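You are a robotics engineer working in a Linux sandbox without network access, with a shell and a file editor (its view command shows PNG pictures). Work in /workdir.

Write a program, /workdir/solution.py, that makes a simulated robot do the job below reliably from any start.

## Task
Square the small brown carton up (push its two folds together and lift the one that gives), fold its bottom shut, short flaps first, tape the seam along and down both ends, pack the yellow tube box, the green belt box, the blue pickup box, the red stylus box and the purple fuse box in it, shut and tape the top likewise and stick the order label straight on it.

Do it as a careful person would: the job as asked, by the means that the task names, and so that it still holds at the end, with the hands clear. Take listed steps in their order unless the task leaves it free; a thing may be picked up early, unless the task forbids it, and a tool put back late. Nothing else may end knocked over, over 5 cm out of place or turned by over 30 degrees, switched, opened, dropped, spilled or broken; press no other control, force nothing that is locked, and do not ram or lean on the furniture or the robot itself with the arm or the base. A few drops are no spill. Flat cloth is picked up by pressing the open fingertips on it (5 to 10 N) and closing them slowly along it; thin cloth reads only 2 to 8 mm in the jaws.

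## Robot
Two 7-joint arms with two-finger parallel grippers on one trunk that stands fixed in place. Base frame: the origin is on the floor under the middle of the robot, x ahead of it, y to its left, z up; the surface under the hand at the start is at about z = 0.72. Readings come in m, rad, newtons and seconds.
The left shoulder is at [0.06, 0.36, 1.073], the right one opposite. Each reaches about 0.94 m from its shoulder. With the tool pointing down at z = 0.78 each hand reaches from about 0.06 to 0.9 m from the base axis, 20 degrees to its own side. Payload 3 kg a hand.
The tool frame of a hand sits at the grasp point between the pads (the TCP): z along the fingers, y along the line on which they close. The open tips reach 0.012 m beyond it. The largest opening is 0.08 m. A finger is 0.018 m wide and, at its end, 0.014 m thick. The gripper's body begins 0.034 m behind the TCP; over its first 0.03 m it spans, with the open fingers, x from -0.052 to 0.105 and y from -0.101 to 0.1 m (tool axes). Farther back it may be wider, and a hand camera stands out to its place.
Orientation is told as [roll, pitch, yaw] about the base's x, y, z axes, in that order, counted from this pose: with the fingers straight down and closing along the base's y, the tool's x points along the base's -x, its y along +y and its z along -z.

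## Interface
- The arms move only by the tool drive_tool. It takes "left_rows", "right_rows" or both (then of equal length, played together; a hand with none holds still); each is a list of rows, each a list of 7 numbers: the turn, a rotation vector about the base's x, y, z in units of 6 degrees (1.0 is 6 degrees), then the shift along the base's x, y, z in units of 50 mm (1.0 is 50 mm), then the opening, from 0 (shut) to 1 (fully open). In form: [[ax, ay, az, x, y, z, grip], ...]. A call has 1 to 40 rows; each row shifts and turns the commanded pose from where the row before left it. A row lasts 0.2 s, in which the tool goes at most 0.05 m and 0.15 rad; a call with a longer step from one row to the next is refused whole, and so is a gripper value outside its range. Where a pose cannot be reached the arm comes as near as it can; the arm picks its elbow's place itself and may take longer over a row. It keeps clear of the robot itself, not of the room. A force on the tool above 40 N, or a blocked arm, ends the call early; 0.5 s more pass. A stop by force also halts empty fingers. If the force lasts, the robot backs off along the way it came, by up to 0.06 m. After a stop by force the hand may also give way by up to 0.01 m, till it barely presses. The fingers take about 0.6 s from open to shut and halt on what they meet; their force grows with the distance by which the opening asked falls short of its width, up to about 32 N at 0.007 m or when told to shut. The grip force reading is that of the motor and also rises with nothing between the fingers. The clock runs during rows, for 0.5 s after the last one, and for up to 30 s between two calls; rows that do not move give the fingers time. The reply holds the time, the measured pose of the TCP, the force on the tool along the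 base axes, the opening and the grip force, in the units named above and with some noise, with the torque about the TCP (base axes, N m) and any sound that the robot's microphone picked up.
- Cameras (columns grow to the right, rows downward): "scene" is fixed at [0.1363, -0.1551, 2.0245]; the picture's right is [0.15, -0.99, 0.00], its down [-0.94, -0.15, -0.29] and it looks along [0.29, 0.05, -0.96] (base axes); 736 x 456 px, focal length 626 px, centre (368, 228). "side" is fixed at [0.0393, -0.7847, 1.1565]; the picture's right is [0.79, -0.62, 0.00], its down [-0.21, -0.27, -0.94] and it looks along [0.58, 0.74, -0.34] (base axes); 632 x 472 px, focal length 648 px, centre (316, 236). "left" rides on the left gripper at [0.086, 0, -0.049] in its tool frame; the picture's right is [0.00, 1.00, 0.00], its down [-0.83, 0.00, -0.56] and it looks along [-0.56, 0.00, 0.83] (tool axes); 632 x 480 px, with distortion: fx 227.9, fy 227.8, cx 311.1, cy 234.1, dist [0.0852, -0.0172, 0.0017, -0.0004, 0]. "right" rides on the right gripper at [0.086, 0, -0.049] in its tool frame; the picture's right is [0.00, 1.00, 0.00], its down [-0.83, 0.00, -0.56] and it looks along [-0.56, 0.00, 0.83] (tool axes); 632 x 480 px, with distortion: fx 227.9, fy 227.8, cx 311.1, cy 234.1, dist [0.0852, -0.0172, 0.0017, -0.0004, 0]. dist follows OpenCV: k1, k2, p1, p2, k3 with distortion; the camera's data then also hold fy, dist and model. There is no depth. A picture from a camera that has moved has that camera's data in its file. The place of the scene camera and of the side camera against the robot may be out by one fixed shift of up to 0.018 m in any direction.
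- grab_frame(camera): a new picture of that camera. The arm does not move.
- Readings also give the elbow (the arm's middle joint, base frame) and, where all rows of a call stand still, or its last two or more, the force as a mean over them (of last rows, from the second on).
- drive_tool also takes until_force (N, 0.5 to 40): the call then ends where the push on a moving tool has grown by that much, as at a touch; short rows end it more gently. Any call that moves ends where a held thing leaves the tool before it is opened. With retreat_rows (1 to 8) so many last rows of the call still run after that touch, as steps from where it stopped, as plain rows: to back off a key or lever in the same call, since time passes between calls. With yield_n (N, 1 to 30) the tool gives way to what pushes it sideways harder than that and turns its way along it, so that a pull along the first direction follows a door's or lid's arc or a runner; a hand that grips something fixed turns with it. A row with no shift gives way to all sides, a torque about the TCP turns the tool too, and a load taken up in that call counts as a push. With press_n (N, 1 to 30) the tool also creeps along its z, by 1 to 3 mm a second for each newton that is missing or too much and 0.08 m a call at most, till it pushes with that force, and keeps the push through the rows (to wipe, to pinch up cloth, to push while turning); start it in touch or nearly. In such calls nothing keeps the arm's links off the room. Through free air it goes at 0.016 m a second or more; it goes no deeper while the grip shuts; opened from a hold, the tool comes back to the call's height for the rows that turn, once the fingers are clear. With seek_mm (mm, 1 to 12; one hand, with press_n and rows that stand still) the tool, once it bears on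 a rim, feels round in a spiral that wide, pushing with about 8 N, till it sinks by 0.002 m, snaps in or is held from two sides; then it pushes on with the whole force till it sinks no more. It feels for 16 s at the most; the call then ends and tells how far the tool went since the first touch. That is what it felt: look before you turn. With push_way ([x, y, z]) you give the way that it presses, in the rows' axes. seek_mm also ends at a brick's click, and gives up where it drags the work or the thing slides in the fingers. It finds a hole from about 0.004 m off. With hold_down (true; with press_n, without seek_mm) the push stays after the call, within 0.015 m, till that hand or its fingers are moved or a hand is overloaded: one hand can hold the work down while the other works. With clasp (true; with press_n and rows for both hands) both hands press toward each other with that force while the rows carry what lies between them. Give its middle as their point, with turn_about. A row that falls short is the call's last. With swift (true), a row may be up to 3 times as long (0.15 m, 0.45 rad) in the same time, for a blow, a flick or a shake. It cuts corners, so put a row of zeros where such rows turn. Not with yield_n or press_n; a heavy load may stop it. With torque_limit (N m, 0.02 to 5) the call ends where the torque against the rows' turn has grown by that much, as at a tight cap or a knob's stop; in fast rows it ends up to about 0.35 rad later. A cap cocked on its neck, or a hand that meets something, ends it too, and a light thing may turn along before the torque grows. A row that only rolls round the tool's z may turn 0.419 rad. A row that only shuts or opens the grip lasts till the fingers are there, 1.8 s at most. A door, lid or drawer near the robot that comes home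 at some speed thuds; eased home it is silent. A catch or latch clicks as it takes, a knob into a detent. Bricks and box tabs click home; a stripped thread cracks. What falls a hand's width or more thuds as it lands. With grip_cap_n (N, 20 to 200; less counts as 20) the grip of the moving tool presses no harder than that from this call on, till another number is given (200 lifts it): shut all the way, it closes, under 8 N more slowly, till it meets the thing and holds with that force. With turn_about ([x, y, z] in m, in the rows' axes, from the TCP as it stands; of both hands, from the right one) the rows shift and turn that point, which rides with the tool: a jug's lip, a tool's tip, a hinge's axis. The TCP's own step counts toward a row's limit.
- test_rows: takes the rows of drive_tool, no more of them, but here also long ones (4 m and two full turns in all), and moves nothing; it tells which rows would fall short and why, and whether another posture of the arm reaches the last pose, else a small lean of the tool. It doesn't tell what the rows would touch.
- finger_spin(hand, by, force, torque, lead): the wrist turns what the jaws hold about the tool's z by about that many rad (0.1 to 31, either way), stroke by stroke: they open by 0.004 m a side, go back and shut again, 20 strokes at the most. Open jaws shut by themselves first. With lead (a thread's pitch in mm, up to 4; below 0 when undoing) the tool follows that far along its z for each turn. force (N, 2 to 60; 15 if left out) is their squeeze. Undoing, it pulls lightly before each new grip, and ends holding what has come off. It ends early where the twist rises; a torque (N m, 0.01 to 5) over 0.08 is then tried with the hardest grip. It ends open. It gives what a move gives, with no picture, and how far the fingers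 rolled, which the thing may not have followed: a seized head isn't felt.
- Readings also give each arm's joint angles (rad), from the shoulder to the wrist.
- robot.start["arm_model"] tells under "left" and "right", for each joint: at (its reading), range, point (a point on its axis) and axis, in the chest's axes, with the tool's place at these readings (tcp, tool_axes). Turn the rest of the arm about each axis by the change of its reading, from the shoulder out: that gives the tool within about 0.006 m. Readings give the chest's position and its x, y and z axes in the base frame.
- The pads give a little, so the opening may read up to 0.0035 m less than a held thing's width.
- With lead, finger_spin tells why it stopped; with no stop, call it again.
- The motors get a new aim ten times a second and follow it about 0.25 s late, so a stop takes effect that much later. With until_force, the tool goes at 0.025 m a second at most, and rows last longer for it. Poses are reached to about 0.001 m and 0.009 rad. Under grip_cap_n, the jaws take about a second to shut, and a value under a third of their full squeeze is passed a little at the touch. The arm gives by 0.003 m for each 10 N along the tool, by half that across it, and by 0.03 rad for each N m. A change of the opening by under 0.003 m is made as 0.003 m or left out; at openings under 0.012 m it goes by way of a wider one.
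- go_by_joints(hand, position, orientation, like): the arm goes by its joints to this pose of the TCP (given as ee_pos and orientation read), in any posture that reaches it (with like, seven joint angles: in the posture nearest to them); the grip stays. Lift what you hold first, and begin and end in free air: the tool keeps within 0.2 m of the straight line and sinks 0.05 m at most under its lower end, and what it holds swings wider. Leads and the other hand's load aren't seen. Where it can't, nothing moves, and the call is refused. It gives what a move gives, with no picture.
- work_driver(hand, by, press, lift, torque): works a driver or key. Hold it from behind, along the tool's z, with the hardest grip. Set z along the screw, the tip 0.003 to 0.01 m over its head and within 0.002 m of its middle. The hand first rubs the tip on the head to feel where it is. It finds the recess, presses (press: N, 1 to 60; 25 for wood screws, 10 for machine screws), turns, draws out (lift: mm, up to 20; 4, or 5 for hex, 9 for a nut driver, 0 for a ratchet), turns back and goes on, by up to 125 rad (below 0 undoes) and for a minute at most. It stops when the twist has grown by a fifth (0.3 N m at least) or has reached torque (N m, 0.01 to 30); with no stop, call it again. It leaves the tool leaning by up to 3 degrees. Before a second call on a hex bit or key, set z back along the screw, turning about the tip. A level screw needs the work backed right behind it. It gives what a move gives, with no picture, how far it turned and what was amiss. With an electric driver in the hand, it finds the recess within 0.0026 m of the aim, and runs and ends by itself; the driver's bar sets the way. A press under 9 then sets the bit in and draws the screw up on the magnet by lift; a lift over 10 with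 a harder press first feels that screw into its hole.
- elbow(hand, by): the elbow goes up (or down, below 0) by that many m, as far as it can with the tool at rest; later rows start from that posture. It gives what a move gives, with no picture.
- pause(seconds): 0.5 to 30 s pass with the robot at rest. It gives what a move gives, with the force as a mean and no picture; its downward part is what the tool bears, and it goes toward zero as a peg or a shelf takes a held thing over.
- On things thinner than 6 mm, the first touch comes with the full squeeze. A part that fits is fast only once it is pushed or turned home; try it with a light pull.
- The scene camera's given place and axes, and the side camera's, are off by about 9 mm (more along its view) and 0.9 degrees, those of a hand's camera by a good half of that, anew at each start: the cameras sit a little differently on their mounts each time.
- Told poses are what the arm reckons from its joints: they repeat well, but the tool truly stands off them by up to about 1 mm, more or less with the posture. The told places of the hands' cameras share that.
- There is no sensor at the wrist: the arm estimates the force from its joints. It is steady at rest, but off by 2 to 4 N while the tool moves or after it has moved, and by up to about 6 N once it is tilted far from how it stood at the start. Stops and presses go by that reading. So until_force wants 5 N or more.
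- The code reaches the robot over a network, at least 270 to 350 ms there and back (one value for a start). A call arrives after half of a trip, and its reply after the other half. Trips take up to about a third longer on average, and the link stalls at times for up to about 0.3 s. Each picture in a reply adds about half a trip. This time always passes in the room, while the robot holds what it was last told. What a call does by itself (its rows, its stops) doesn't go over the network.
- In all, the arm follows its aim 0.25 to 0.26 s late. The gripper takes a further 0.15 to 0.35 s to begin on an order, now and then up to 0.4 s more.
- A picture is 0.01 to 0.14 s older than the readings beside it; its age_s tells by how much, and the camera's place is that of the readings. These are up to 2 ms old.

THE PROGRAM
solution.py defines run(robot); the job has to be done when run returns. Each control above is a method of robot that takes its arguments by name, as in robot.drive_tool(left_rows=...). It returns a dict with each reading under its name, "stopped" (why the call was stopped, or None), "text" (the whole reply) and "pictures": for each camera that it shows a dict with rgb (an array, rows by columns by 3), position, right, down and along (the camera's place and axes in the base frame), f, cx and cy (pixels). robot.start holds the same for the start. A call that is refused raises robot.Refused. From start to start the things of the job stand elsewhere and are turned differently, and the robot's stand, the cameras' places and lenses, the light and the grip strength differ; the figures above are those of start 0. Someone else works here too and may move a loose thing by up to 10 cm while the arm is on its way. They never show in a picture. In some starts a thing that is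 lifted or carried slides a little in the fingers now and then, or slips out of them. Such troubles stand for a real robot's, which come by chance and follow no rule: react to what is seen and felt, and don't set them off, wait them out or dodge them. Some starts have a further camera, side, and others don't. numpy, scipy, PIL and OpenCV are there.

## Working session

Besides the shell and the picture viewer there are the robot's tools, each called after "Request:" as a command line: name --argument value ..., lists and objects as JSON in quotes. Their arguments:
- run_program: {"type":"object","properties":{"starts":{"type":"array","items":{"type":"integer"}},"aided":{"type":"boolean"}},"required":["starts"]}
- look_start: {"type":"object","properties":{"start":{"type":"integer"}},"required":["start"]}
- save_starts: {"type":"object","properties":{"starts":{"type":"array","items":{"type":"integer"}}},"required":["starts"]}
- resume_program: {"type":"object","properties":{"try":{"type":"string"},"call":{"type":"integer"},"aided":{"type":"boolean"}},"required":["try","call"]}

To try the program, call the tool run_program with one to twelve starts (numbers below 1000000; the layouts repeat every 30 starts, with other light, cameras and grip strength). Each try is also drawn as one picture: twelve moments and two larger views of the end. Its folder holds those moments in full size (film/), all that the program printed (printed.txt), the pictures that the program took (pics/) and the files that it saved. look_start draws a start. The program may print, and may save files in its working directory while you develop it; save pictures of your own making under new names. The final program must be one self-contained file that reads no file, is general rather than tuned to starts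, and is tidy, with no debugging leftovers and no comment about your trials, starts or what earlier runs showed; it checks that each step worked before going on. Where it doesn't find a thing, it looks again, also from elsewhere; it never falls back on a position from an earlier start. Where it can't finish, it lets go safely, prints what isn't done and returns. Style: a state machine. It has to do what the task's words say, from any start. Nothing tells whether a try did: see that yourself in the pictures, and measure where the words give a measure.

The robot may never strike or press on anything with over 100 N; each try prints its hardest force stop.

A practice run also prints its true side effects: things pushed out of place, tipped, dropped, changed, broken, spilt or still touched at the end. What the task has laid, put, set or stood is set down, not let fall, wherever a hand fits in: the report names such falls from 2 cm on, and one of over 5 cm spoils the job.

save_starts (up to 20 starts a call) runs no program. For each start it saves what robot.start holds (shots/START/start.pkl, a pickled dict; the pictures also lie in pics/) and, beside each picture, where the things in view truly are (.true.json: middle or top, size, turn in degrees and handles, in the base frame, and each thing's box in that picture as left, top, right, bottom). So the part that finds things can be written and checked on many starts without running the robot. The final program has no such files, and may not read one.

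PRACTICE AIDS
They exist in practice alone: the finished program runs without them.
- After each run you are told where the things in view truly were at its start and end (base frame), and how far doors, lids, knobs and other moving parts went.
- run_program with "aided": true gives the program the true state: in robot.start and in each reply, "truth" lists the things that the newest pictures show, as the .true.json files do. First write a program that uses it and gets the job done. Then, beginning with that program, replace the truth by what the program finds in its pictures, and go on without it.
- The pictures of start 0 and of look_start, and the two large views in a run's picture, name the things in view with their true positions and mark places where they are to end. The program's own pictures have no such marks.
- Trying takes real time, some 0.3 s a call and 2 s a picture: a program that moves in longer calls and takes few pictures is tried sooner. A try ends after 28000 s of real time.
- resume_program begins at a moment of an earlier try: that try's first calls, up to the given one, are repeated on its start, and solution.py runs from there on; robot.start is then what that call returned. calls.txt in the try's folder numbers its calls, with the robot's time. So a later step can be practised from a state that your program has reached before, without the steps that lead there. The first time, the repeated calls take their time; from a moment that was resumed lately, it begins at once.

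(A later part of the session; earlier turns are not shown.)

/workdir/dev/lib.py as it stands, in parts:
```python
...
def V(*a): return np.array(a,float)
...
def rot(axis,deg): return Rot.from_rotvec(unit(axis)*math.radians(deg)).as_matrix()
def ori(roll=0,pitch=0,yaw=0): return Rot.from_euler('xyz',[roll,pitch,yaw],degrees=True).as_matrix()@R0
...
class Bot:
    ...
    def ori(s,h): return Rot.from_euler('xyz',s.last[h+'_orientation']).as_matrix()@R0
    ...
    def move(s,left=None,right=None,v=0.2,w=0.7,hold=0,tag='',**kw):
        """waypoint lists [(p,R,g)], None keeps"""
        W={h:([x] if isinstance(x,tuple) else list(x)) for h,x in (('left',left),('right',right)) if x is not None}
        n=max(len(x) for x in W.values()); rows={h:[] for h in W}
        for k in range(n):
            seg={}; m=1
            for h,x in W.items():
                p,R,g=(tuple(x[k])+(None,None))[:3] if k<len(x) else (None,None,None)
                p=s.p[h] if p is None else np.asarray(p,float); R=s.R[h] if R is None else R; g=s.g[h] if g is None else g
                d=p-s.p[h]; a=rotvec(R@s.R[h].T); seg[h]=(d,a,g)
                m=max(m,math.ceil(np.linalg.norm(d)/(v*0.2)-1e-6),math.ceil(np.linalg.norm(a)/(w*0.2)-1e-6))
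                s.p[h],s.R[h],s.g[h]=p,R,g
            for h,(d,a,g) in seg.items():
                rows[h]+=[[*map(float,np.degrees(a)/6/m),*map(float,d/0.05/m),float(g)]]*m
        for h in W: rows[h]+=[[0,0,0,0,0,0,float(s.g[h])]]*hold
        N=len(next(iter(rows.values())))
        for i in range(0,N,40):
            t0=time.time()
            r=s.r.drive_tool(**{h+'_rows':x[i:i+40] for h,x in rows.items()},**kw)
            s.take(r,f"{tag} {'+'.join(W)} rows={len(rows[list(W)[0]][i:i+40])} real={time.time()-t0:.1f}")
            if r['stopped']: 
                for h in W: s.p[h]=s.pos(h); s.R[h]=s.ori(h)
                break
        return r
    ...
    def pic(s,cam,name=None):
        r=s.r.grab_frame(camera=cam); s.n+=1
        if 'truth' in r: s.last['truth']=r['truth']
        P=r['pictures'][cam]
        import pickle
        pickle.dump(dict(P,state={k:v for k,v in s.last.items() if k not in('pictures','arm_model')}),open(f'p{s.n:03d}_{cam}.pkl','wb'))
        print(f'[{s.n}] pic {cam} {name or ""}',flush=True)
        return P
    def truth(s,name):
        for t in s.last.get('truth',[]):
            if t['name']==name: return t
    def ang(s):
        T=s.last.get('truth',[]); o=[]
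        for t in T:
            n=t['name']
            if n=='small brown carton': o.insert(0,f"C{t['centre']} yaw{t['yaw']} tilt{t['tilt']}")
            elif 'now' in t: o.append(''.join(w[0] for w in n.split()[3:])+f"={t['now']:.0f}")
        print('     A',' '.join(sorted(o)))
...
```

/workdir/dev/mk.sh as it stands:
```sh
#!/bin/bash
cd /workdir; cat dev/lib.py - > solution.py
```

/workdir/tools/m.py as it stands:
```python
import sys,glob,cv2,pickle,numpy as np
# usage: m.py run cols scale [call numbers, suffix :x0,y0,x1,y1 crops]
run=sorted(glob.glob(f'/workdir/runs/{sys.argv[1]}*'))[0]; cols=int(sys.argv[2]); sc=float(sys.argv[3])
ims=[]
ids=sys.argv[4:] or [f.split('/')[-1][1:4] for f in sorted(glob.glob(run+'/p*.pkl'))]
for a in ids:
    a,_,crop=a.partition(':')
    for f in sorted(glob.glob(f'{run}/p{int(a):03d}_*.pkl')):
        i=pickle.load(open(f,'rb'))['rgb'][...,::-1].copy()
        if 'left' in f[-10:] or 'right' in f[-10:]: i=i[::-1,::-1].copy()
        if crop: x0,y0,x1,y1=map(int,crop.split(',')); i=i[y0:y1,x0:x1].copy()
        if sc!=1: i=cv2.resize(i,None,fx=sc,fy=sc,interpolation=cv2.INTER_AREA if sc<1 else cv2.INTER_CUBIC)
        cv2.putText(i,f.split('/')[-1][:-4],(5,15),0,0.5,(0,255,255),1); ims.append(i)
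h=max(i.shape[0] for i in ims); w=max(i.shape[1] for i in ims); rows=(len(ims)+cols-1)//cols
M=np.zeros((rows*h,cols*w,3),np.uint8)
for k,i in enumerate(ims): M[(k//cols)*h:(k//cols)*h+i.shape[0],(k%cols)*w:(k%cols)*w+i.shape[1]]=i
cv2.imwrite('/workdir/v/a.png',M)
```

View /workdir/v/a.png

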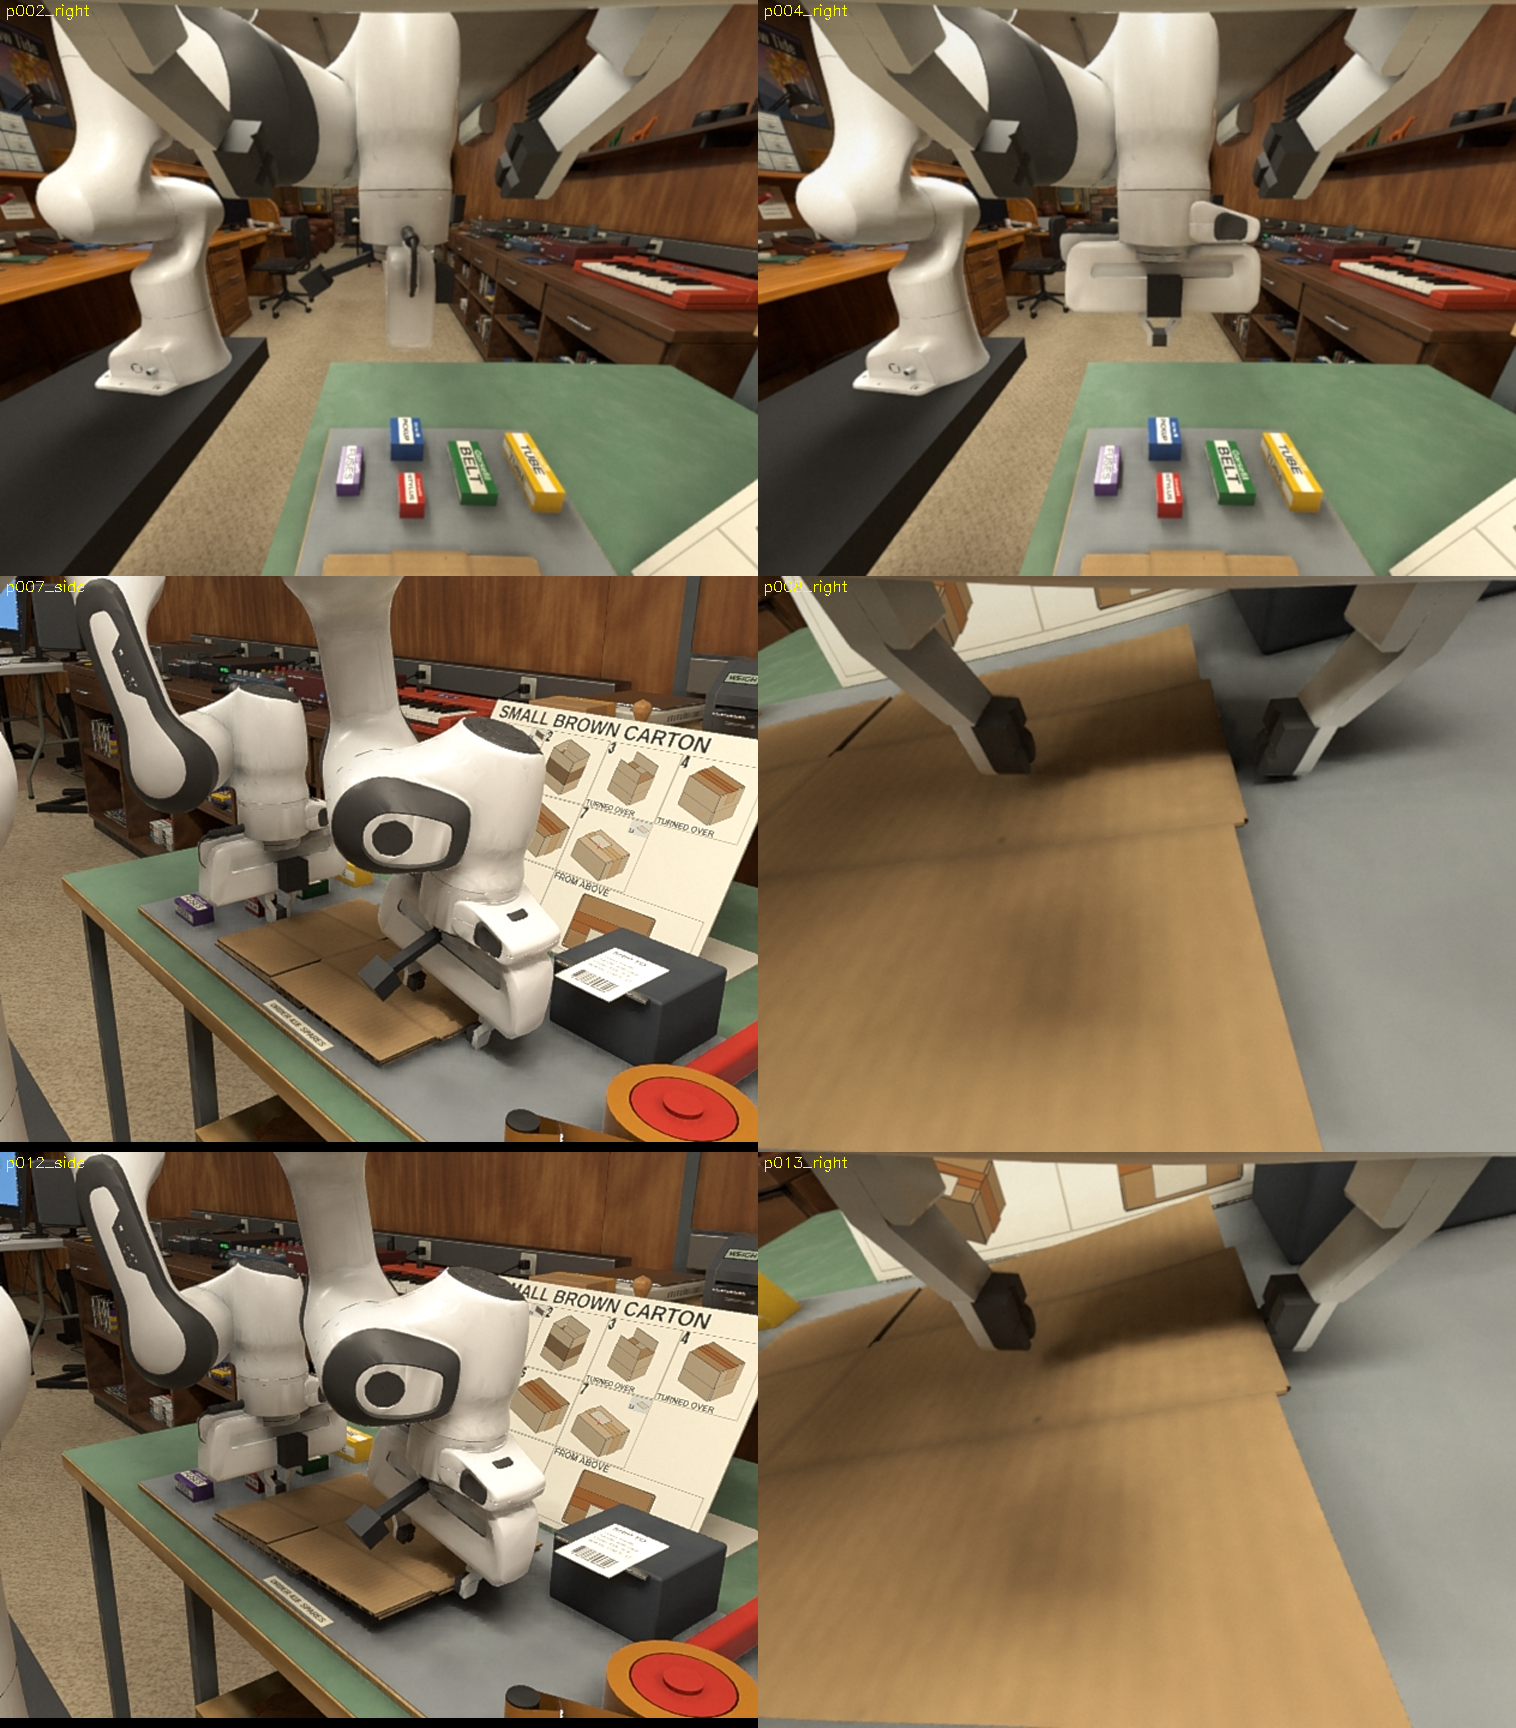

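```bash
cd /workdir; dev/mk.sh <<'E'
def run(robot):
    b=Bot(robot); b.g['left']=0; b.g['right']=1
    for k in range(6):
        b.move(right=(b.p['right']+V(0,0.003,0.001),),v=0.02,tag='both',hold=2); b.ang()
    b.pic('side'); b.pic('right'); b.ang()
E
```

```text
(no output)
```

Request:
resume_program --try "runs/005_start0" --call 13 --aided true

```text
start 0: the program ran to its end; ended at 29 s after 8 calls; force stops 0; side effects: sc carton is still touched; sc carton right is still touched; sc carton left is still touched; picture: runs/006_start0/film.png
truly, at the start (base frame, m): small brown carton middle [0.528, -0.084, 0.732], turned -90.0 degrees; yellow tube box middle [0.679, 0.102, 0.747], turned -90.0 degrees; small brown carton inside top [0.491, -0.084, 0.801], turned -90.0 degrees; green belt box middle [0.599, 0.103, 0.741], turned -90.0 degrees; blue pickup box middle [0.514, 0.148, 0.747], turned -90.0 degrees; red stylus box middle [0.513, 0.068, 0.743], turned -90.0 degrees; purple fuse box middle [0.434, 0.104, 0.741], turned -90.0 degrees; order label middle [0.614, -0.41, 0.805], turned -90.0 degrees; small brown carton back wall middle [0.527, -0.219, 0.74], turned to 178.0 degrees (shut 90.0, open 0.0); small brown carton back top flap middle [0.604, -0.22, 0.74], turned to 0.0 degrees (shut 90.0, open 0.0); small brown carton right wall middle [0.527, -0.252, 0.734], turned to 2.0 degrees (shut 90.0, open 0.0); small brown carton right top flap middle [0.6, -0.252, 0.734], turned to -0.0 degrees (shut 90.0, open 0.0); packing job board middle [0.552, -0.202, 0.725], turned -90.0 degrees; small brown carton back bottom flap middle [0.449, -0.219, 0.74], turned to 0.0 degrees (shut 90.0, open 0.0); small brown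 carton right bottom flap middle [0.453, -0.251, 0.734], turned to -0.0 degrees (shut 90.0, open 0.0); label feeder middle [0.652, -0.41, 0.767], turned -90.0 degrees
truly, at the end (base frame, m): small brown carton middle [0.529, -0.07, 0.74], turned -90.0 degrees; yellow tube box middle [0.679, 0.103, 0.747], turned -90.0 degrees; small brown carton inside top [0.492, -0.065, 0.809], turned -90.0 degrees; green belt box middle [0.599, 0.103, 0.741], turned -90.0 degrees; blue pickup box middle [0.514, 0.148, 0.747], turned -90.0 degrees; red stylus box middle [0.513, 0.068, 0.743], turned -90.0 degrees; purple fuse box middle [0.434, 0.104, 0.741], turned -90.0 degrees; order label middle [0.614, -0.41, 0.805], turned -90.0 degrees; small brown carton right wall middle [0.527, -0.237, 0.756], turned to 2.0 degrees (shut 90.0, open 0.0); small brown carton back wall middle [0.528, -0.204, 0.76], turned to 178.0 degrees (shut 90.0, open 0.0); small brown carton right bottom flap middle [0.454, -0.237, 0.756], turned to -0.0 degrees (shut 90.0, open 0.0); small brown carton left wall middle [0.529, -0.037, 0.743], turned to 2.0 degrees (shut 90.0, open 0.0); packing job board middle [0.552, -0.202, 0.725], turned -90.0 degrees; small brown carton back bottom flap middle [0.45, -0.204, 0.76], turned to 0.0 degrees (shut 90.0, open 0.0); small brown carton left bottom flap middle [0.455, -0.037, 0.743], turned to 0.0 degrees (shut 90.0, open 0.0); small brown carton back top flap middle [0.605, -0.205, 0.76], turned to 0.0 degrees (shut 90.0, open 0.0)
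truly, parts that move: small brown carton back wall turns from 90 (shut) to 0 (open) degrees: 178 at the start, 178 to 178 on the way, 178 at the end; small brown carton back top flap turns from 90 (shut) to 0 (open) degrees: 0 at the start, 0 to 0 on the way, 0 at the end; small brown carton right wall turns from 90 (shut) to 0 (open) degrees: 2 at the start, 2 to 2 on the way, 2 at the end; small brown carton right top flap turns from 90 (shut) to 0 (open) degrees: -0 at the start, -0 to -0 on the way, -0 at the end; small brown carton back bottom flap turns from 90 (shut) to 0 (open) degrees: 0 at the start, 0 to 0 on the way, 0 at the end; small brown carton right bottom flap turns from 90 (shut) to 0 (open) degrees: -0 at the start, -0 to -0 on the way, -0 at the end; small brown carton left wall turns from 90 (shut) to 0 (open) degrees: 2 at the start, 2 to 2 on the way, 2 at the end; small brown carton left bottom flap turns from 90 (shut) to 0 (open) degrees: 0 at the start, 0 to 0 on the way, 0 at the end
 right rows=3 real=9.4 t=21.0 stop=None 
     l p=[0.5158, 0.0318, 0.7436] e=[0.  1.4 0. ] er=[0.1 0.1 0. ] F=[-1.28, 7.94, 1.21] T=[0.08, -0.23, 0.09] w=0.0 gf=24.7
     r p=[0.5152, -0.2731, 0.7749] e=[ 0.  -1.2 -0.6] er=[-0.2  0.  -0.1] F=[2.32, -7.17, 0.73] T=[-0.55, 0.12, 0.11] w=0.08 gf=0.1
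     A C[0.528, -0.077, 0.738] yaw-90.0 tilt4 bbf=0 bw=178 lbf=0 lw=2 rbf=-0 rtf=-0 rw=2
[2] both right rows=3 real=7.9 t=22.5 stop=None 
     l p=[0.5161, 0.0331, 0.7436] e=[0.3 2.7 0. ] er=[0.2 0.1 0.2] F=[-0.51, 10.8, 1.9] T=[0.03, -0.17, 0.05] w=0.0 gf=24.6
     r p=[0.5157, -0.272, 0.7767] e=[ 0.5 -3.1  0.2] er=[-0.3  0.  -0.2] F=[0.92, -9.36, 0.72] T=[-0.74, -0.01, 0.11] w=0.08 gf=0.2
     A C[0.528, -0.076, 0.739] yaw-90.0 tilt4 bbf=0 bw=178 lbf=0 lw=2 rbf=-0 rtf=-0 rw=2
[3] both right rows=3 real=8.2 t=23.9 stop=None 
     l p=[0.5162, 0.0339, 0.7437] e=[0.4 3.5 0.1] er=[0.3 0.1 0.2] F=[-1.92, 12.85, 2.63] T=[0.09, -0.43, 0.06] w=0.0 gf=25.1
     r p=[0.5157, -0.2704, 0.7776] e=[ 0.5 -4.5  0.1] er=[-0.6 -0.1 -0.3] F=[-0.01, -12.67, -0.03] T=[-0.7, -0.11, 0.09] w=0.0801 gf=0.6
     A C[0.528, -0.074, 0.739] yaw-90.0 tilt4 bbf=0 bw=178 lbf=0 lw=2 rbf=-0 rtf=-0 rw=2
[4] both right rows=3 real=9.6 t=25.4 stop=None 
     l p=[0.5165, 0.035, 0.7434] e=[ 0.7  4.6 -0.2] er=[0.5 0.1 0.2] F=[-2.04, 16.07, 2.75] T=[0.01, -0.38, 0.05] w=0.0 gf=25.1
     r p=[0.5155, -0.2692, 0.7792] e=[ 0.3 -6.3  0.7] er=[-0.6 -0.1 -0.4] F=[0.73, -18.29, -0.24] T=[-0.62, 0.09, 0.13] w=0.0801 gf=0.2
     A C[0.528, -0.073, 0.739] yaw-90.0 tilt4 bbf=0 bw=178 lbf=0 lw=2 rbf=-0 rtf=-0 rw=2
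[5] both right rows=3 real=8.1 t=26.8 stop=None 
     l p=[0.5164, 0.0365, 0.7436] e=[0.6 6.1 0. ] er=[0.5 0.2 0.2] F=[-1.97, 19.67, 3.69] T=[-0.01, -0.32, 0.04] w=0.0 gf=24.8
     r p=[0.5159, -0.2678, 0.7799] e=[ 0.7 -7.9  0.4] er=[-0.9 -0.1 -0.4] F=[0.65, -22.26, 0.34] T=[-0.58, -0.08, 0.1] w=0.0801 gf=0.2
     A C[0.529, -0.072, 0.74] yaw-90.0 tilt5 bbf=0 bw=178 lbf=0 lw=2 rbf=-0 rtf=-0 rw=2
[6] both right rows=3 real=7.8 t=28.2 stop=None 
     l p=[0.5166, 0.0375, 0.7434] e=[ 0.8  7.1 -0.2] er=[0.5 0.2 0.2] F=[-1.09, 21.68, 4.26] T=[0.05, -0.22, 0.03] w=0.0 gf=25.2
     r p=[0.5161, -0.2665, 0.7807] e=[ 0.9 -9.6  0.2] er=[-0.9 -0.1 -0.5] F=[1.37, -26.3, 1.12] T=[-0.66, -0.07, 0.12] w=0.0801 gf=0.1
     A C[0.529, -0.071, 0.74] yaw-90.0 tilt5 bbf=0 bw=178 lbf=0 lw=2 rbf=-0 rtf=-0 rw=2
[7] pic side 
[8] pic right 
     A C[0.529, -0.071, 0.74] yaw-90.0 tilt5 bbf=0 btf=0 bw=178 lbf=0 lw=2 rbf=-0 rw=2
```

```bash
cd /workdir; dev/mk.sh <<'E'
def run(robot):
    b=Bot(robot)
    # close views
    b.move(right=[(V(0.5,-0.33,0.9),),(V(0.50,-0.325,0.757),ori(pitch=-15))],left=[(V(0.5,0.1,0.95),),(V(0.46,0.0,0.80),)])
    b.pic('right')
    b.move(right=[(V(0.42,-0.32,0.765),ori(pitch=-25))],left=[(V(0.42,0.02,0.765),ori(pitch=-25))])
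    b.pic('right'); b.pic('left')
    b.move(right=[(V(0.42,-0.32,0.85),ori()),(V(0.46,-0.31,0.85),ori(yaw=90)),(V(0.46,-0.31,0.757),ori(yaw=90))],left=[(V(0.5,0.2,0.95),ori())])
    b.pic('right')
E
```

```text
(no output)
```

Request:
run_program --starts '[0]' --aided true

```text
start 0: the program ran to its end; ended at 12 s after 7 calls; force stops 0; side effects: sc carton back is still touched; picture: runs/007_start0/film.png
truly, at the start (base frame, m): small brown carton middle [0.528, -0.084, 0.732], turned -90.0 degrees; yellow tube box middle [0.679, 0.102, 0.747], turned -90.0 degrees; small brown carton inside top [0.491, -0.084, 0.801], turned -90.0 degrees; green belt box middle [0.599, 0.103, 0.741], turned -90.0 degrees; blue pickup box middle [0.514, 0.148, 0.747], turned -90.0 degrees; red stylus box middle [0.513, 0.068, 0.743], turned -90.0 degrees; purple fuse box middle [0.434, 0.104, 0.741], turned -90.0 degrees; order label middle [0.614, -0.41, 0.805], turned -90.0 degrees; small brown carton back wall middle [0.527, -0.219, 0.74], turned to 178.0 degrees (shut 90.0, open 0.0); small brown carton back top flap middle [0.604, -0.22, 0.74], turned to 0.0 degrees (shut 90.0, open 0.0); small brown carton right wall middle [0.527, -0.252, 0.734], turned to 2.0 degrees (shut 90.0, open 0.0); small brown carton right top flap middle [0.6, -0.252, 0.734], turned to -0.0 degrees (shut 90.0, open 0.0); packing job board middle [0.552, -0.202, 0.725], turned -90.0 degrees; small brown carton back bottom flap middle [0.449, -0.219, 0.74], turned to 0.0 degrees (shut 90.0, open 0.0); small brown carton right bottom flap middle [0.453, -0.251, 0.734], turned to -0.0 degrees (shut 90.0, open 0.0); label feeder middle [0.652, -0.41, 0.767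], turned -90.0 degrees
truly, at the end (base frame, m): small brown carton middle [0.527, -0.084, 0.732], turned -90.0 degrees; yellow tube box middle [0.679, 0.102, 0.747], turned -90.0 degrees; small brown carton inside top [0.49, -0.084, 0.801], turned -90.0 degrees; green belt box middle [0.599, 0.103, 0.741], turned -90.0 degrees; blue pickup box middle [0.514, 0.148, 0.747], turned -90.0 degrees; red stylus box middle [0.513, 0.068, 0.743], turned -90.0 degrees; purple fuse box middle [0.434, 0.104, 0.741], turned -90.0 degrees; order label middle [0.614, -0.41, 0.805], turned -90.0 degrees; small brown carton right bottom flap middle [0.453, -0.251, 0.734], turned to -0.0 degrees (shut 90.0, open 0.0); small brown carton right wall middle [0.527, -0.252, 0.734], turned to 2.0 degrees (shut 90.0, open 0.0); small brown carton back bottom flap middle [0.449, -0.219, 0.74], turned to 0.0 degrees (shut 90.0, open 0.0); small brown carton back wall middle [0.527, -0.219, 0.74], turned to 178.0 degrees (shut 90.0, open 0.0); packing job board middle [0.552, -0.202, 0.725], turned -90.0 degrees; small brown carton right top flap middle [0.601, -0.252, 0.734], turned to -0.0 degrees (shut 90.0, open 0.0); small brown carton back top flap middle [0.605, -0.219, 0.74], turned to 0.0 degrees (shut 90.0, open 0.0); label feeder middle [0.652, -0.41, 0.767], turned -90.0 degrees
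truly, parts that move: small brown carton back wall turns from 90 (shut) to 0 (open) degrees: 178 at the start, 178 to 178 on the way, 178 at the end; small brown carton back top flap turns from 90 (shut) to 0 (open) degrees: 0 at the start, 0 to 0 on the way, 0 at the end; small brown carton right wall turns from 90 (shut) to 0 (open) degrees: 2 at the start, 2 to 2 on the way, 2 at the end; small brown carton right top flap turns from 90 (shut) to 0 (open) degrees: -0 at the start, -0 to -0 on the way, -0 at the end; small brown carton back bottom flap turns from 90 (shut) to 0 (open) degrees: 0 at the start, 0 to 0 on the way, 0 at the end; small brown carton right bottom flap turns from 90 (shut) to 0 (open) degrees: -0 at the start, -0 to -0 on the way, -0 at the end; small brown carton left bottom flap turns from 90 (shut) to 0 (open) degrees: 0 at the start, 0 to 0 on the way, 0 at the end; small brown carton left wall turns from 90 (shut) to 0 (open) degrees: 2 at the start, 2 to 2 on the way, 2 at the end
[1]  left+right rows=10 real=10.0 t=2.7 stop=None 
     l p=[0.4592, -0.0007, 0.7991] e=[-0.8 -0.7 -0.9] er=[0.1 0.  0. ] F=[-0.6, 0.3, -0.3] T=[0.09, -0.13, 0.1] w=0.08 gf=0.0
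     r p=[0.4995, -0.325, 0.757] e=[-0.5  0.   0. ] er=[-0.  -0.1 -0.2] F=[-0.4, 2.2, 1.0] T=[-0.45, -0.09, 0.01] w=0.08 gf=0.1
[2] pic right 
[3]  left+right rows=4 real=7.2 t=4.8 stop=None ['right hand out of reach, approached as far as the arm can: row 3 (row 3: joint 6 at its end (1 is at the shoulder); short by 0.003 m and 0.017 rad)']
     l p=[0.4299, 0.0146, 0.7735] e=[ 9.9 -5.4  8.5] er=[-0.1  6.2 -0.2] F=[1.1, 1.1, -0.1] T=[-0.29, 0.0, 0.0] w=0.08 gf=0.1
     r p=[0.4427, -0.3215, 0.7634] e=[22.7 -1.5 -1.6] er=[0.  3.1 0. ] F=[0.1, 2.4, 0.6] T=[-0.3, 0.05, -0.07] w=0.08 gf=0.0
[4] pic right 
[5] pic left 
[6]  left+right rows=22 real=18.6 t=11.1 stop=None 
     l p=[0.5096, 0.1948, 0.9582] e=[ 9.6 -5.2  8.2] er=[-0.2  6.1  0. ] F=[-0.2, 0.8, 1.1] T=[-0.06, -0.02, 0.13] w=0.08 gf=0.1
     r p=[0.4826, -0.3121, 0.7552] e=[22.6 -2.1 -1.8] er=[-3.3  0.1  0. ] F=[-0.6, 2.9, -0.9] T=[-0.42, -0.14, 0.16] w=0.08 gf=0.1
[7] pic right
```

```bash
cd /workdir; python3 tools/m.py 007 2 2.5 2:170,150,470,400 4:170,150,470,400 5:170,150,470,400 7:220,150,520,400
```

```text
(no output)
```

View /workdir/v/a.png

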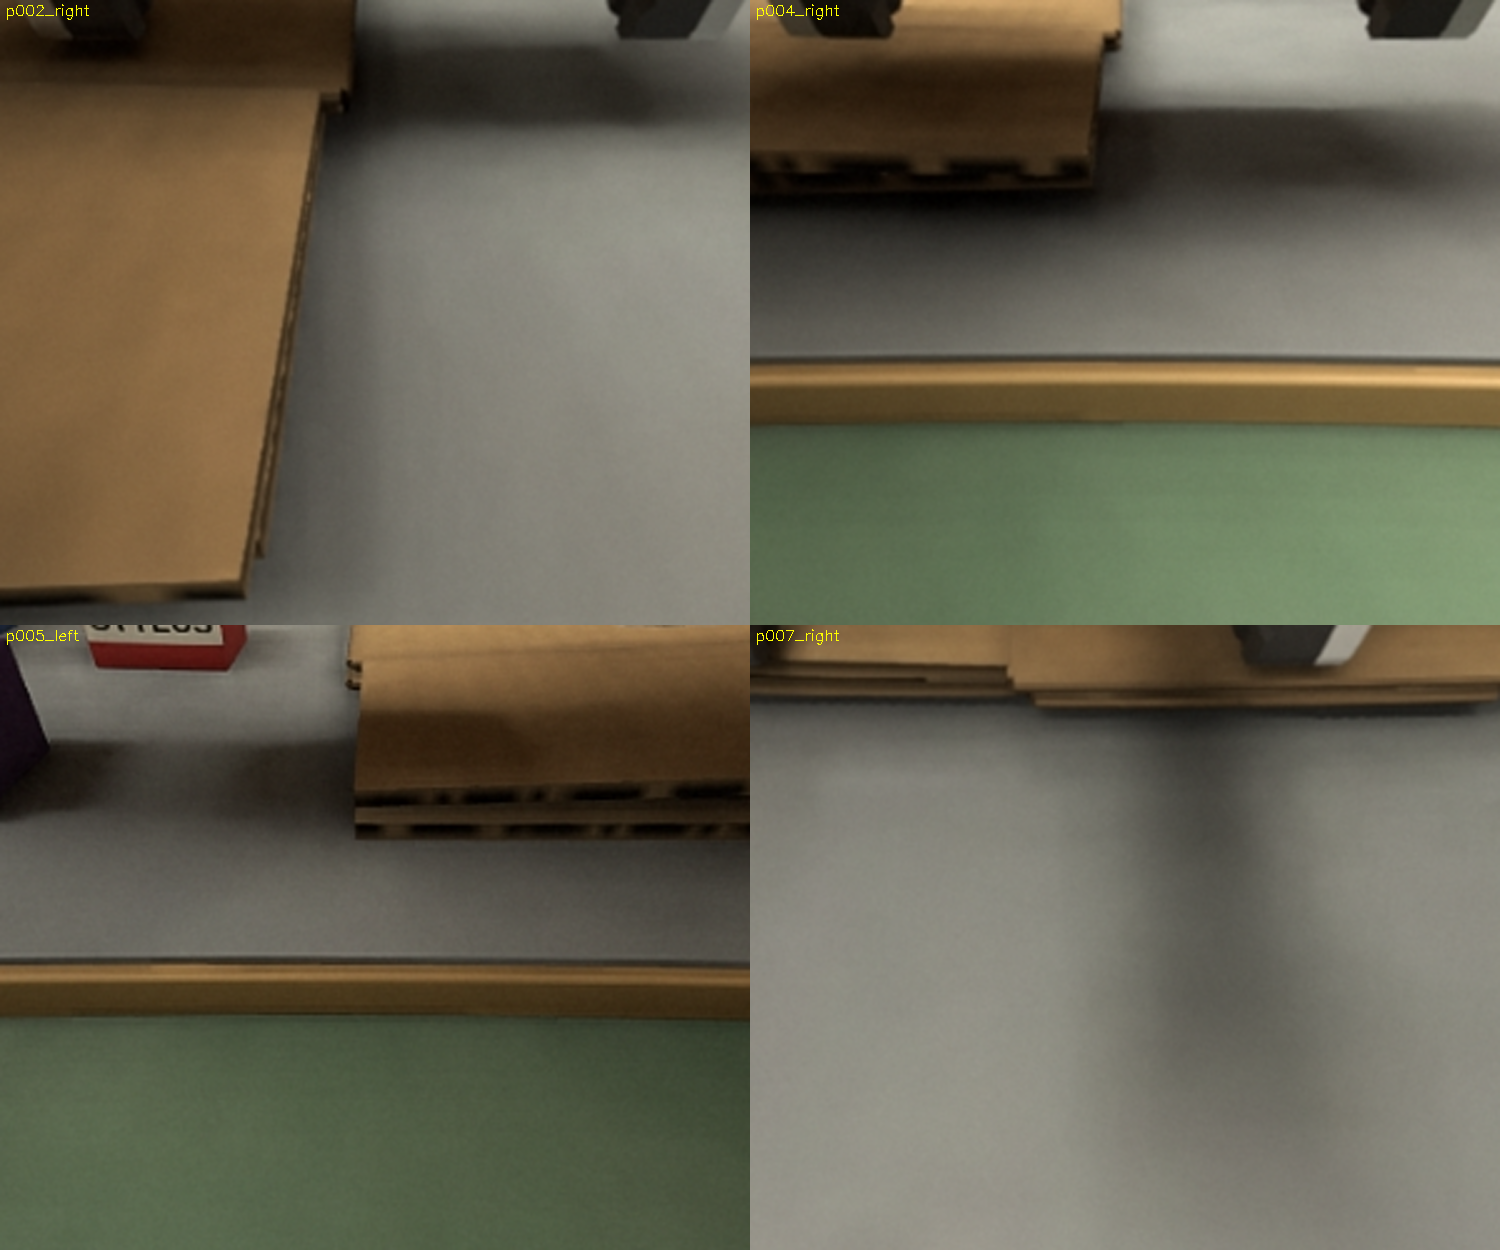

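```bash
cd /workdir; python3 - <<'E'
s=open('dev/lib.py').read()
s=s.replace("""            if r['stopped']: 
""","""            if r['stopped'] or 'out of reach' in r['text']:
""")
open('dev/lib.py','w').write(s)
E
dev/mk.sh <<'E'
def run(robot):
    b=Bot(robot)
    yl=0.016; yr=-0.319; xc=0.527
    def test(Rl,tl,zl,Rr,tr,zr,gl,gr,name):
        print('=====',name)
        c=b.truth('small brown carton')['centre']; yl=c[1]+0.1; yr=yl-0.335
        L=lambda y,z:(V(xc,y,z)-Rl@tl,Rl,gl); Rg=lambda y,z:(V(xc-0.02,y,z)-Rr@tr,Rr,gr)
        b.move(left=[L(yl+0.004,0.79),L(yl+0.004,zl)],right=[Rg(yr-0.004,0.79),Rg(yr-0.004,zr)],v=0.15,tag='both')
        b.move(left=[L(yl-0.003,zl)],right=[Rg(yr+0.003,zr)],v=0.02,tag='both',hold=2); b.ang()
        b.move(left=[L(yl-0.007,zl)],right=[Rg(yr+0.007,zr+0.001)],v=0.02,tag='both',hold=2); b.ang()
        b.move(left=[L(yl-0.011,zl)],right=[Rg(yr+0.011,zr+0.003)],v=0.02,tag='both',hold=2); b.ang()
        w=b.truth('small brown carton right wall')
        if w and w['now']>4: return True
        b.move(left=[L(yl+0.004,zl),L(yl+0.004,0.79)],right=[Rg(yr-0.004,zr),Rg(yr-0.004,0.79)],v=0.1,tag=''); b.ang()
    b.move(left=(V(xc,0.06,0.85),ori(yaw=-90),0),right=(V(xc-0.02,-0.33,0.85),ori(),0))
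    b.pic('side')
    if test(ori(yaw=-90),V(-0.009,0,0.012),0.7315,ori(),V(0,0.014,0.012),0.7315,0,0,'vertical'): return
    if test(rot(X,-8)@ori(yaw=-90),V(-0.009,0,0.012),0.7332,ori(roll=12),V(0,-0.04,0.012),0.7385,0,1,'edges'): return
    if test(rot(X,-8)@ori(yaw=-90),V(-0.009,0,0.012),0.7332,ori(roll=12),V(0,-0.04,0.012),0.7365,0,1,'edges2'): return
E
```

```text
(no output)
```

Request:
run_program --starts '[0]' --aided true

```text
start 0: the program ran to its end; ended at 29 s after 17 calls; force stops 2, the hardest at 40 N; side effects: none; picture: runs/008_start0/film.png
truly, at the start (base frame, m): small brown carton middle [0.528, -0.084, 0.732], turned -90.0 degrees; yellow tube box middle [0.679, 0.102, 0.747], turned -90.0 degrees; small brown carton inside top [0.491, -0.084, 0.801], turned -90.0 degrees; green belt box middle [0.599, 0.103, 0.741], turned -90.0 degrees; blue pickup box middle [0.514, 0.148, 0.747], turned -90.0 degrees; red stylus box middle [0.513, 0.068, 0.743], turned -90.0 degrees; purple fuse box middle [0.434, 0.104, 0.741], turned -90.0 degrees; order label middle [0.614, -0.41, 0.805], turned -90.0 degrees; small brown carton back wall middle [0.527, -0.219, 0.74], turned to 178.0 degrees (shut 90.0, open 0.0); small brown carton back top flap middle [0.604, -0.22, 0.74], turned to 0.0 degrees (shut 90.0, open 0.0); small brown carton right wall middle [0.527, -0.252, 0.734], turned to 2.0 degrees (shut 90.0, open 0.0); small brown carton right top flap middle [0.6, -0.252, 0.734], turned to -0.0 degrees (shut 90.0, open 0.0); packing job board middle [0.552, -0.202, 0.725], turned -90.0 degrees; small brown carton back bottom flap middle [0.449, -0.219, 0.74], turned to 0.0 degrees (shut 90.0, open 0.0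); small brown carton right bottom flap middle [0.453, -0.251, 0.734], turned to -0.0 degrees (shut 90.0, open 0.0); label feeder middle [0.652, -0.41, 0.767], turned -90.0 degrees
truly, at the end (base frame, m): small brown carton middle [0.529, -0.084, 0.732], turned -91.0 degrees; yellow tube box middle [0.679, 0.102, 0.747], turned -90.0 degrees; small brown carton inside top [0.492, -0.084, 0.801], turned -91.0 degrees; green belt box middle [0.599, 0.103, 0.741], turned -90.0 degrees; blue pickup box middle [0.514, 0.148, 0.747], turned -90.0 degrees; red stylus box middle [0.513, 0.068, 0.743], turned -90.0 degrees; purple fuse box middle [0.434, 0.104, 0.741], turned -90.0 degrees; order label middle [0.614, -0.41, 0.805], turned -90.0 degrees; small brown carton right wall middle [0.527, -0.252, 0.734], turned to 2.0 degrees (shut 90.0, open 0.0); small brown carton right bottom flap middle [0.454, -0.251, 0.734], turned to -0.0 degrees (shut 90.0, open 0.0); small brown carton back wall middle [0.528, -0.219, 0.74], turned to 178.0 degrees (shut 90.0, open 0.0); small brown carton left wall middle [0.53, -0.051, 0.738], turned to 2.0 degrees (shut 90.0, open 0.0); small brown carton back bottom flap middle [0.45, -0.218, 0.74], turned to 0.0 degrees (shut 90.0, open 0.0); small brown carton left bottom flap middle [0.456, -0.051, 0.738], turned to 0.0 degrees (shut 90.0, open 0.0); small brown carton right top flap middle [0.601, -0.252, 0.734], turned to -0.0 degrees (shut 90.0, open 0.0); packing job board middle [0.552, -0.202, 0.725], turned -90.0 degrees
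truly, parts that move: small brown carton back wall turns from 90 (shut) to 0 (open) degrees: 178 at the start, 176.1 to 178 on the way, 178 at the end; small brown carton back top flap turns from 90 (shut) to 0 (open) degrees: 0 at the start, 0 to 0 on the way, 0 at the end; small brown carton right wall turns from 90 (shut) to 0 (open) degrees: 2 at the start, 2 to 3.9 on the way, 2 at the end; small brown carton right top flap turns from 90 (shut) to 0 (open) degrees: -0 at the start, -0 to -0 on the way, -0 at the end; small brown carton back bottom flap turns from 90 (shut) to 0 (open) degrees: 0 at the start, 0 to 0 on the way, 0 at the end; small brown carton right bottom flap turns from 90 (shut) to 0 (open) degrees: -0 at the start, -0 to -0 on the way, -0 at the end; small brown carton left wall turns from 90 (shut) to 0 (open) degrees: 2 at the start, 2 to 3.9 on the way, 2 at the end; small brown carton left bottom flap turns from 90 (shut) to 0 (open) degrees: 0 at the start, 0 to 0 on the way, 0 at the end
t 40 N']
     l p=[0.5267, 0.0307, 0.8013] e=[-0.3  0.1  0.7] er=[-0.  -0.   0.1] F=[-1.0, 0.9, -0.5] T=[-0.14, -0.35, 0.16] w=0.0 gf=0.0
     r p=[0.5068, -0.2863, 0.811] e=[-0.2  0.1  0.9] er=[-0.   0.1  0.1] F=[0.0, 1.9, -0.1] T=[-0.22, -0.08, 0.06] w=0.08 gf=0.1
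     A C[0.528, -0.084, 0.732] yaw-90.0 tilt0 bbf=0 bw=178 lbf=0 lw=2 rbf=-0 rtf=-0 rw=2
===== edges2
[13] both left+right rows=3 real=4.9 t=22.2 stop=None ['stops so far: 2, the hardest at 40 N']
     l p=[0.5271, 0.0304, 0.744] e=[ 0.1 -0.2  0.2] er=[-0.   0.1 -0. ] F=[-0.1, 1.3, -1.2] T=[-0.37, -0.2, -0.04] w=0.0 gf=0.1
     r p=[0.5069, -0.2862, 0.757] e=[-0.1  0.2  0.4] er=[-0.   0.2  0.1] F=[-0.3, 1.3, 1.4] T=[-0.22, -0.05, 0.13] w=0.08 gf=0.0
[14] both left+right rows=4 real=8.4 t=23.8 stop=None ['stops so far: 2, the hardest at 40 N']
     l p=[0.5274, 0.0261, 0.7437] e=[ 0.4  2.5 -0.1] er=[0.2 0.1 0.2] F=[-0.96, 6.33, -0.16] T=[-0.11, -0.24, 0.07] w=0.0 gf=0.0
     r p=[0.5074, -0.2818, 0.757] e=[ 0.4 -2.4  0.4] er=[-0.2  0.1 -0.1] F=[0.3, -4.46, -0.66] T=[-0.16, -0.13, 0.14] w=0.08 gf=0.8
     A C[0.529, -0.084, 0.732] yaw-91.0 tilt0 bbf=0 bw=178 lbf=0 lw=2 rbf=-0 rtf=-0 rw=2
[15] both left+right rows=4 real=11.5 t=25.5 stop=None ['stops so far: 2, the hardest at 40 N']
     l p=[0.5283, 0.026, 0.7436] e=[ 1.3  6.4 -0.2] er=[0.5 0.1 0.3] F=[-0.02, 15.42, -1.68] T=[-0.16, -0.22, 0.06] w=0.0001 gf=0.1
     r p=[0.5073, -0.2811, 0.7582] e=[ 0.3 -5.7  0.6] er=[-0.6  0.1 -0.5] F=[0.42, -13.22, -1.15] T=[-0.41, 0.1, 0.09] w=0.0801 gf=0.3
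     A C[0.53, -0.084, 0.732] yaw-91.0 tilt0 bbf=0 bw=178 lbf=0 lw=2 rbf=-0 rtf=-0 rw=2
[16] both left+right rows=4 real=12.1 t=27.1 stop=None ['stops so far: 2, the hardest at 40 N']
     l p=[0.5291, 0.0258, 0.7435] e=[ 2.1 10.2 -0.3] er=[0.7 0.2 0.4] F=[-1.4, 23.27, 1.27] T=[-0.02, -0.23, 0.07] w=0.0 gf=0.1
     r p=[0.5075, -0.2806, 0.7609] e=[ 0.5 -9.2  1.3] er=[-1.   0.1 -0.7] F=[0.53, -22.76, -0.15] T=[-0.5, 0.21, 0.0] w=0.0801 gf=0.4
     A C[0.53, -0.084, 0.732] yaw-91.0 tilt0 bbf=0 bw=176 lbf=0 lw=4 rbf=-0 rtf=-0 rw=4
[17]  left+right rows=4 real=8.5 t=28.7 stop=None ['stops so far: 2, the hardest at 40 N']
     l p=[0.5269, 0.0308, 0.8003] e=[-0.1  0.2 -0.3] er=[-0.  -0.   0.1] F=[-0.3, 0.9, -0.1] T=[-0.32, -0.12, 0.08] w=0.0 gf=0.0
     r p=[0.5072, -0.2864, 0.8105] e=[ 0.2 -0.   0.4] er=[-0.   0.2  0. ] F=[1.5, 2.1, -1.4] T=[-0.1, 0.06, 0.05] w=0.08 gf=0.2
     A C[0.529, -0.084, 0.732] yaw-91.0 tilt0 bbf=0 bw=178 lbf=0 lw=2 rbf=-0 rtf=-0 rw=2
```

```bash
cd /workdir; head -42 runs/008_start0/printed.txt | cut -c1-170
```

```text
[1]  left+right rows=12 real=10.8 t=3.1 stop=None 
     l p=[0.5274, 0.0602, 0.8499] e=[ 0.4  0.2 -0.1] er=[ 0.3  0.1 -0.2] F=[-0.7, 0.4, 0.3] T=[-0.04, -0.15, 0.08] w=0.0 gf=24.9
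     r p=[0.5067, -0.3302, 0.8493] e=[-0.3 -0.2 -0.7] er=[-0.  -0.1 -0.1] F=[-0.2, 2.0, 0.1] T=[-0.24, -0.07, 0.07] w=0.0 gf=25.0
[2] pic side 
===== vertical
[3] both left+right rows=4 real=6.9 t=5.7 stop=stopped in row 4 (right hand): the force on the tool passed its limit at 40 N (the readings are from after the stop); the c
     l p=[0.5271, 0.0297, 0.7427] e=[ 0.1  0.7 -0.8] er=[0.4 0.5 0.1] F=[-0.5, 0.7, 0.7] T=[-0.18, -0.27, 0.05] w=0.0 gf=24.5
     r p=[0.5061, -0.3373, 0.7427] e=[-0.9 -0.3 -0.8] er=[-0.1  0.4  0. ] F=[0.7, 2.0, -0.1] T=[-0.3, -0.02, 0.14] w=0.0 gf=0.1
[4] both left+right rows=4 real=12.6 t=7.3 stop=None ['stops so far: 1, the hardest at 40 N']
     l p=[0.5272, 0.0246, 0.7432] e=[ 0.2  2.6 -0.3] er=[0.2 0.  0.2] F=[-0.23, 8.04, -0.25] T=[-0.14, -0.24, 0.11] w=0.0 gf=24.6
     r p=[0.5071, -0.3325, 0.7439] e=[ 0.1 -2.5  0.4] er=[-0.1 -0.1 -0.2] F=[-0.32, -4.8, -0.47] T=[-0.23, -0.09, 0.07] w=0.0 gf=0.1
     A C[0.528, -0.084, 0.732] yaw-90.0 tilt0 bbf=0 bw=178 lbf=0 ltf=0 lw=2 rbf=-0 rtf=-0 rw=2
[5] both left+right rows=4 real=15.4 t=9.0 stop=None ['stops so far: 1, the hardest at 40 N']
     l p=[0.5283, 0.0249, 0.7431] e=[ 1.3  6.9 -0.4] er=[0.5 0.  0.3] F=[-0.13, 14.55, 1.47] T=[0.11, -0.36, 0.08] w=0.0 gf=24.4
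     r p=[0.5069, -0.331, 0.7444] e=[-0.1 -5.  -0.1] er=[-0.2  0.  -0.4] F=[-1.46, -13.75, 0.62] T=[-0.26, -0.05, 0.12] w=0.0 gf=0.0
     A C[0.529, -0.084, 0.732] yaw-90.0 tilt0 bbf=0 bw=178 lbf=0 ltf=0 lw=2 rbf=-0 rtf=-0 rw=2
[6] both left+right rows=4 real=13.4 t=10.6 stop=None ['stops so far: 1, the hardest at 40 N']
     l p=[0.529, 0.0249, 0.7425] e=[ 2.  10.9 -1. ] er=[0.8 0.2 0.5] F=[-1.12, 24.93, 2.01] T=[0.15, -0.32, 0.1] w=0.0 gf=24.5
     r p=[0.5068, -0.3309, 0.7471] e=[-0.2 -8.9  0.6] er=[-0.3  0.  -0.7] F=[0.98, -21.58, 0.13] T=[-0.5, 0.17, 0.16] w=0.0 gf=0.1
     A C[0.529, -0.084, 0.732] yaw-91.0 tilt0 bbf=0 bw=177 lbf=0 ltf=0 lw=3 rbf=-0 rtf=-0 rw=3
[7]  left+right rows=4 real=8.9 t=12.3 stop=None ['stops so far: 1, the hardest at 40 N']
     l p=[0.5264, 0.0288, 0.8018] e=[-0.6 -0.2 -0.2] er=[ 0.  -0.1  0.1] F=[-0.5, 0.8, -0.4] T=[-0.24, -0.08, 0.09] w=0.0 gf=25.0
     r p=[0.507, -0.337, 0.8019] e=[ 0.   0.  -0.1] er=[ 0.  -0.1  0. ] F=[0.0, 1.2, 0.1] T=[-0.24, -0.11, 0.1] w=0.0 gf=0.0
     A C[0.529, -0.084, 0.732] yaw-90.0 tilt0 bbf=0 bw=178 lbf=0 ltf=0 lw=2 rbf=-0 rtf=-0 rw=2
===== edges
[8] both left+right rows=4 real=6.5 t=14.2 stop=stopped in row 4 (left hand): the force on the tool passed its limit at 40 N (the readings are from after the stop); the c
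     l p=[0.5267, 0.0308, 0.7434] e=[-0.3  0.2 -0.4] er=[0.2 0.  0. ] F=[0.0, 0.2, 0.6] T=[-0.07, -0.34, 0.2] w=0.01 gf=0.2
     r p=[0.5063, -0.2865, 0.7583] e=[-0.7 -0.1 -0.3] er=[0.3 0.  0. ] F=[0.2, 2.7, -0.7] T=[-0.28, -0.11, 0.1] w=0.08 gf=0.1
[9] both left+right rows=4 real=8.2 t=15.8 stop=None ['stops so far: 2, the hardest at 40 N']
     l p=[0.528, 0.0257, 0.7446] e=[1.  2.1 0.8] er=[0.3 0.1 0. ] F=[-0.27, 7.57, -0.07] T=[-0.24, -0.15, 0.12] w=0.0003 gf=0.3
     r p=[0.5071, -0.2817, 0.7591] e=[ 0.1 -2.3  0.5] er=[-0.   0.  -0.2] F=[0.52, -3.82, -0.94] T=[-0.45, -0.04, 0.09] w=0.08 gf=0.0
     A C[0.529, -0.084, 0.732] yaw-91.0 tilt0 bbf=0 bw=178 lbf=0 lw=2 rbf=-0 rtf=-0 rw=2
[10] both left+right rows=4 real=10.8 t=17.5 stop=None ['stops so far: 2, the hardest at 40 N']
     l p=[0.5283, 0.0252, 0.7446] e=[1.3 5.6 0.8] er=[0.6 0.1 0.3] F=[-1.22, 16.24, 2.01] T=[-0.15, -0.14, 0.1] w=0.0003 gf=0.1
     r p=[0.5075, -0.2814, 0.7606] e=[ 0.5 -6.   1. ] er=[-0.6  0.  -0.4] F=[0.38, -12.53, 0.11] T=[-0.42, 0.0, 0.11] w=0.0801 gf=0.2
     A C[0.53, -0.084, 0.732] yaw-91.0 tilt0 bbf=0 bw=177 lbf=0 lw=3 rbf=-0 rtf=-0 rw=3
[11] both left+right rows=4 real=11.0 t=19.1 stop=None ['stops so far: 2, the hardest at 40 N']
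     l p=[0.5285, 0.0252, 0.7447] e=[1.5 9.6 0.9] er=[0.8 0.2 0.4] F=[-1.72, 23.91, 3.73] T=[-0.08, -0.12, 0.06] w=0.0003 gf=0.8
     r p=[0.5076, -0.2808, 0.7626] e=[ 0.6 -9.4  1. ] er=[-1.   0.  -0.6] F=[0.35, -21.74, 0.87] T=[-0.64, -0.02, -0.05] w=0.0801 gf=0.2
     A C[0.53, -0.084, 0.732] yaw-91.0 tilt0 bbf=0 bw=176 lbf=0 lw=4 rbf=-0 rtf=-0 rw=4
[12]  left+right rows=4 real=7.8 t=20.8 stop=None ['stops so far: 2, the hardest at 40 N']
     l p=[0.5267, 0.0307, 0.8013] e=[-0.3  0.1  0.7] er=[-0.  -0.   0.1] F=[-1.0, 0.9, -0.5] T=[-0.14, -0.35, 0.16] w=0.0 gf=0.0
```

```bash
cd /workdir; dev/mk.sh <<'E'
def run(robot):
    b=Bot(robot); b.g['left']=0; b.g['right']=1
    # commanded poses as left by the earlier calls
    xc=0.527; yl=0.016; yp=yl-0.2
    Rl=rot(X,-8)@ori(yaw=-90); tl=V(-0.009,0,0.012); Rr=ori(roll=12); tr=V(0,-0.04,0.012)
    L=lambda y,z:(V(xc,y,z)-Rl@tl,Rl,0); Rg=lambda y,z:(V(xc-0.02,y,z)-Rr@tr,Rr,1)
    b.p['left'],b.R['left'],_=L(yl-0.011,0.7332); b.p['right'],b.R['right'],_=Rg(-0.319+0.011,0.7395)
    def at(th):
        t=math.radians(th); pre=np.interp(th,[4,8,20],[0.011,0.008,0.0]); s=np.interp(th,[4,45],[0.133,0.122]); o=np.interp(th,[4,45],[0.002,0.0035])
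        y=yp-s*math.cos(t)-o*math.sin(t)-np.interp(th,[4,30],[0.002,0]); z=0.7335+s*math.sin(t)-o*math.cos(t)
        ret=max(0,0.040-0.052/math.tan(t)) if th>50 else 0
        return L(yl-pre+ret,0.7332+ret*0.3),Rg(y+pre,z)
    def go(ths,v=0.04):
        W=[at(t) for t in ths]; b.move(left=[w[0] for w in W],right=[w[1] for w in W],v=v,tag=f'both th={ths[-1]}',hold=2); b.ang()
    go([6,8,12],0.02); go([16,20,25,30]); go([35,40,45])
    b.pic('side')
    go([35,25,15]); go([25,35,45,55,65]); b.pic('side'); go([75,85,90]);  b.pic('side'); b.pic('scene'); go([75,60,50]); b.pic('side')
E
```

```text
(no output)
```

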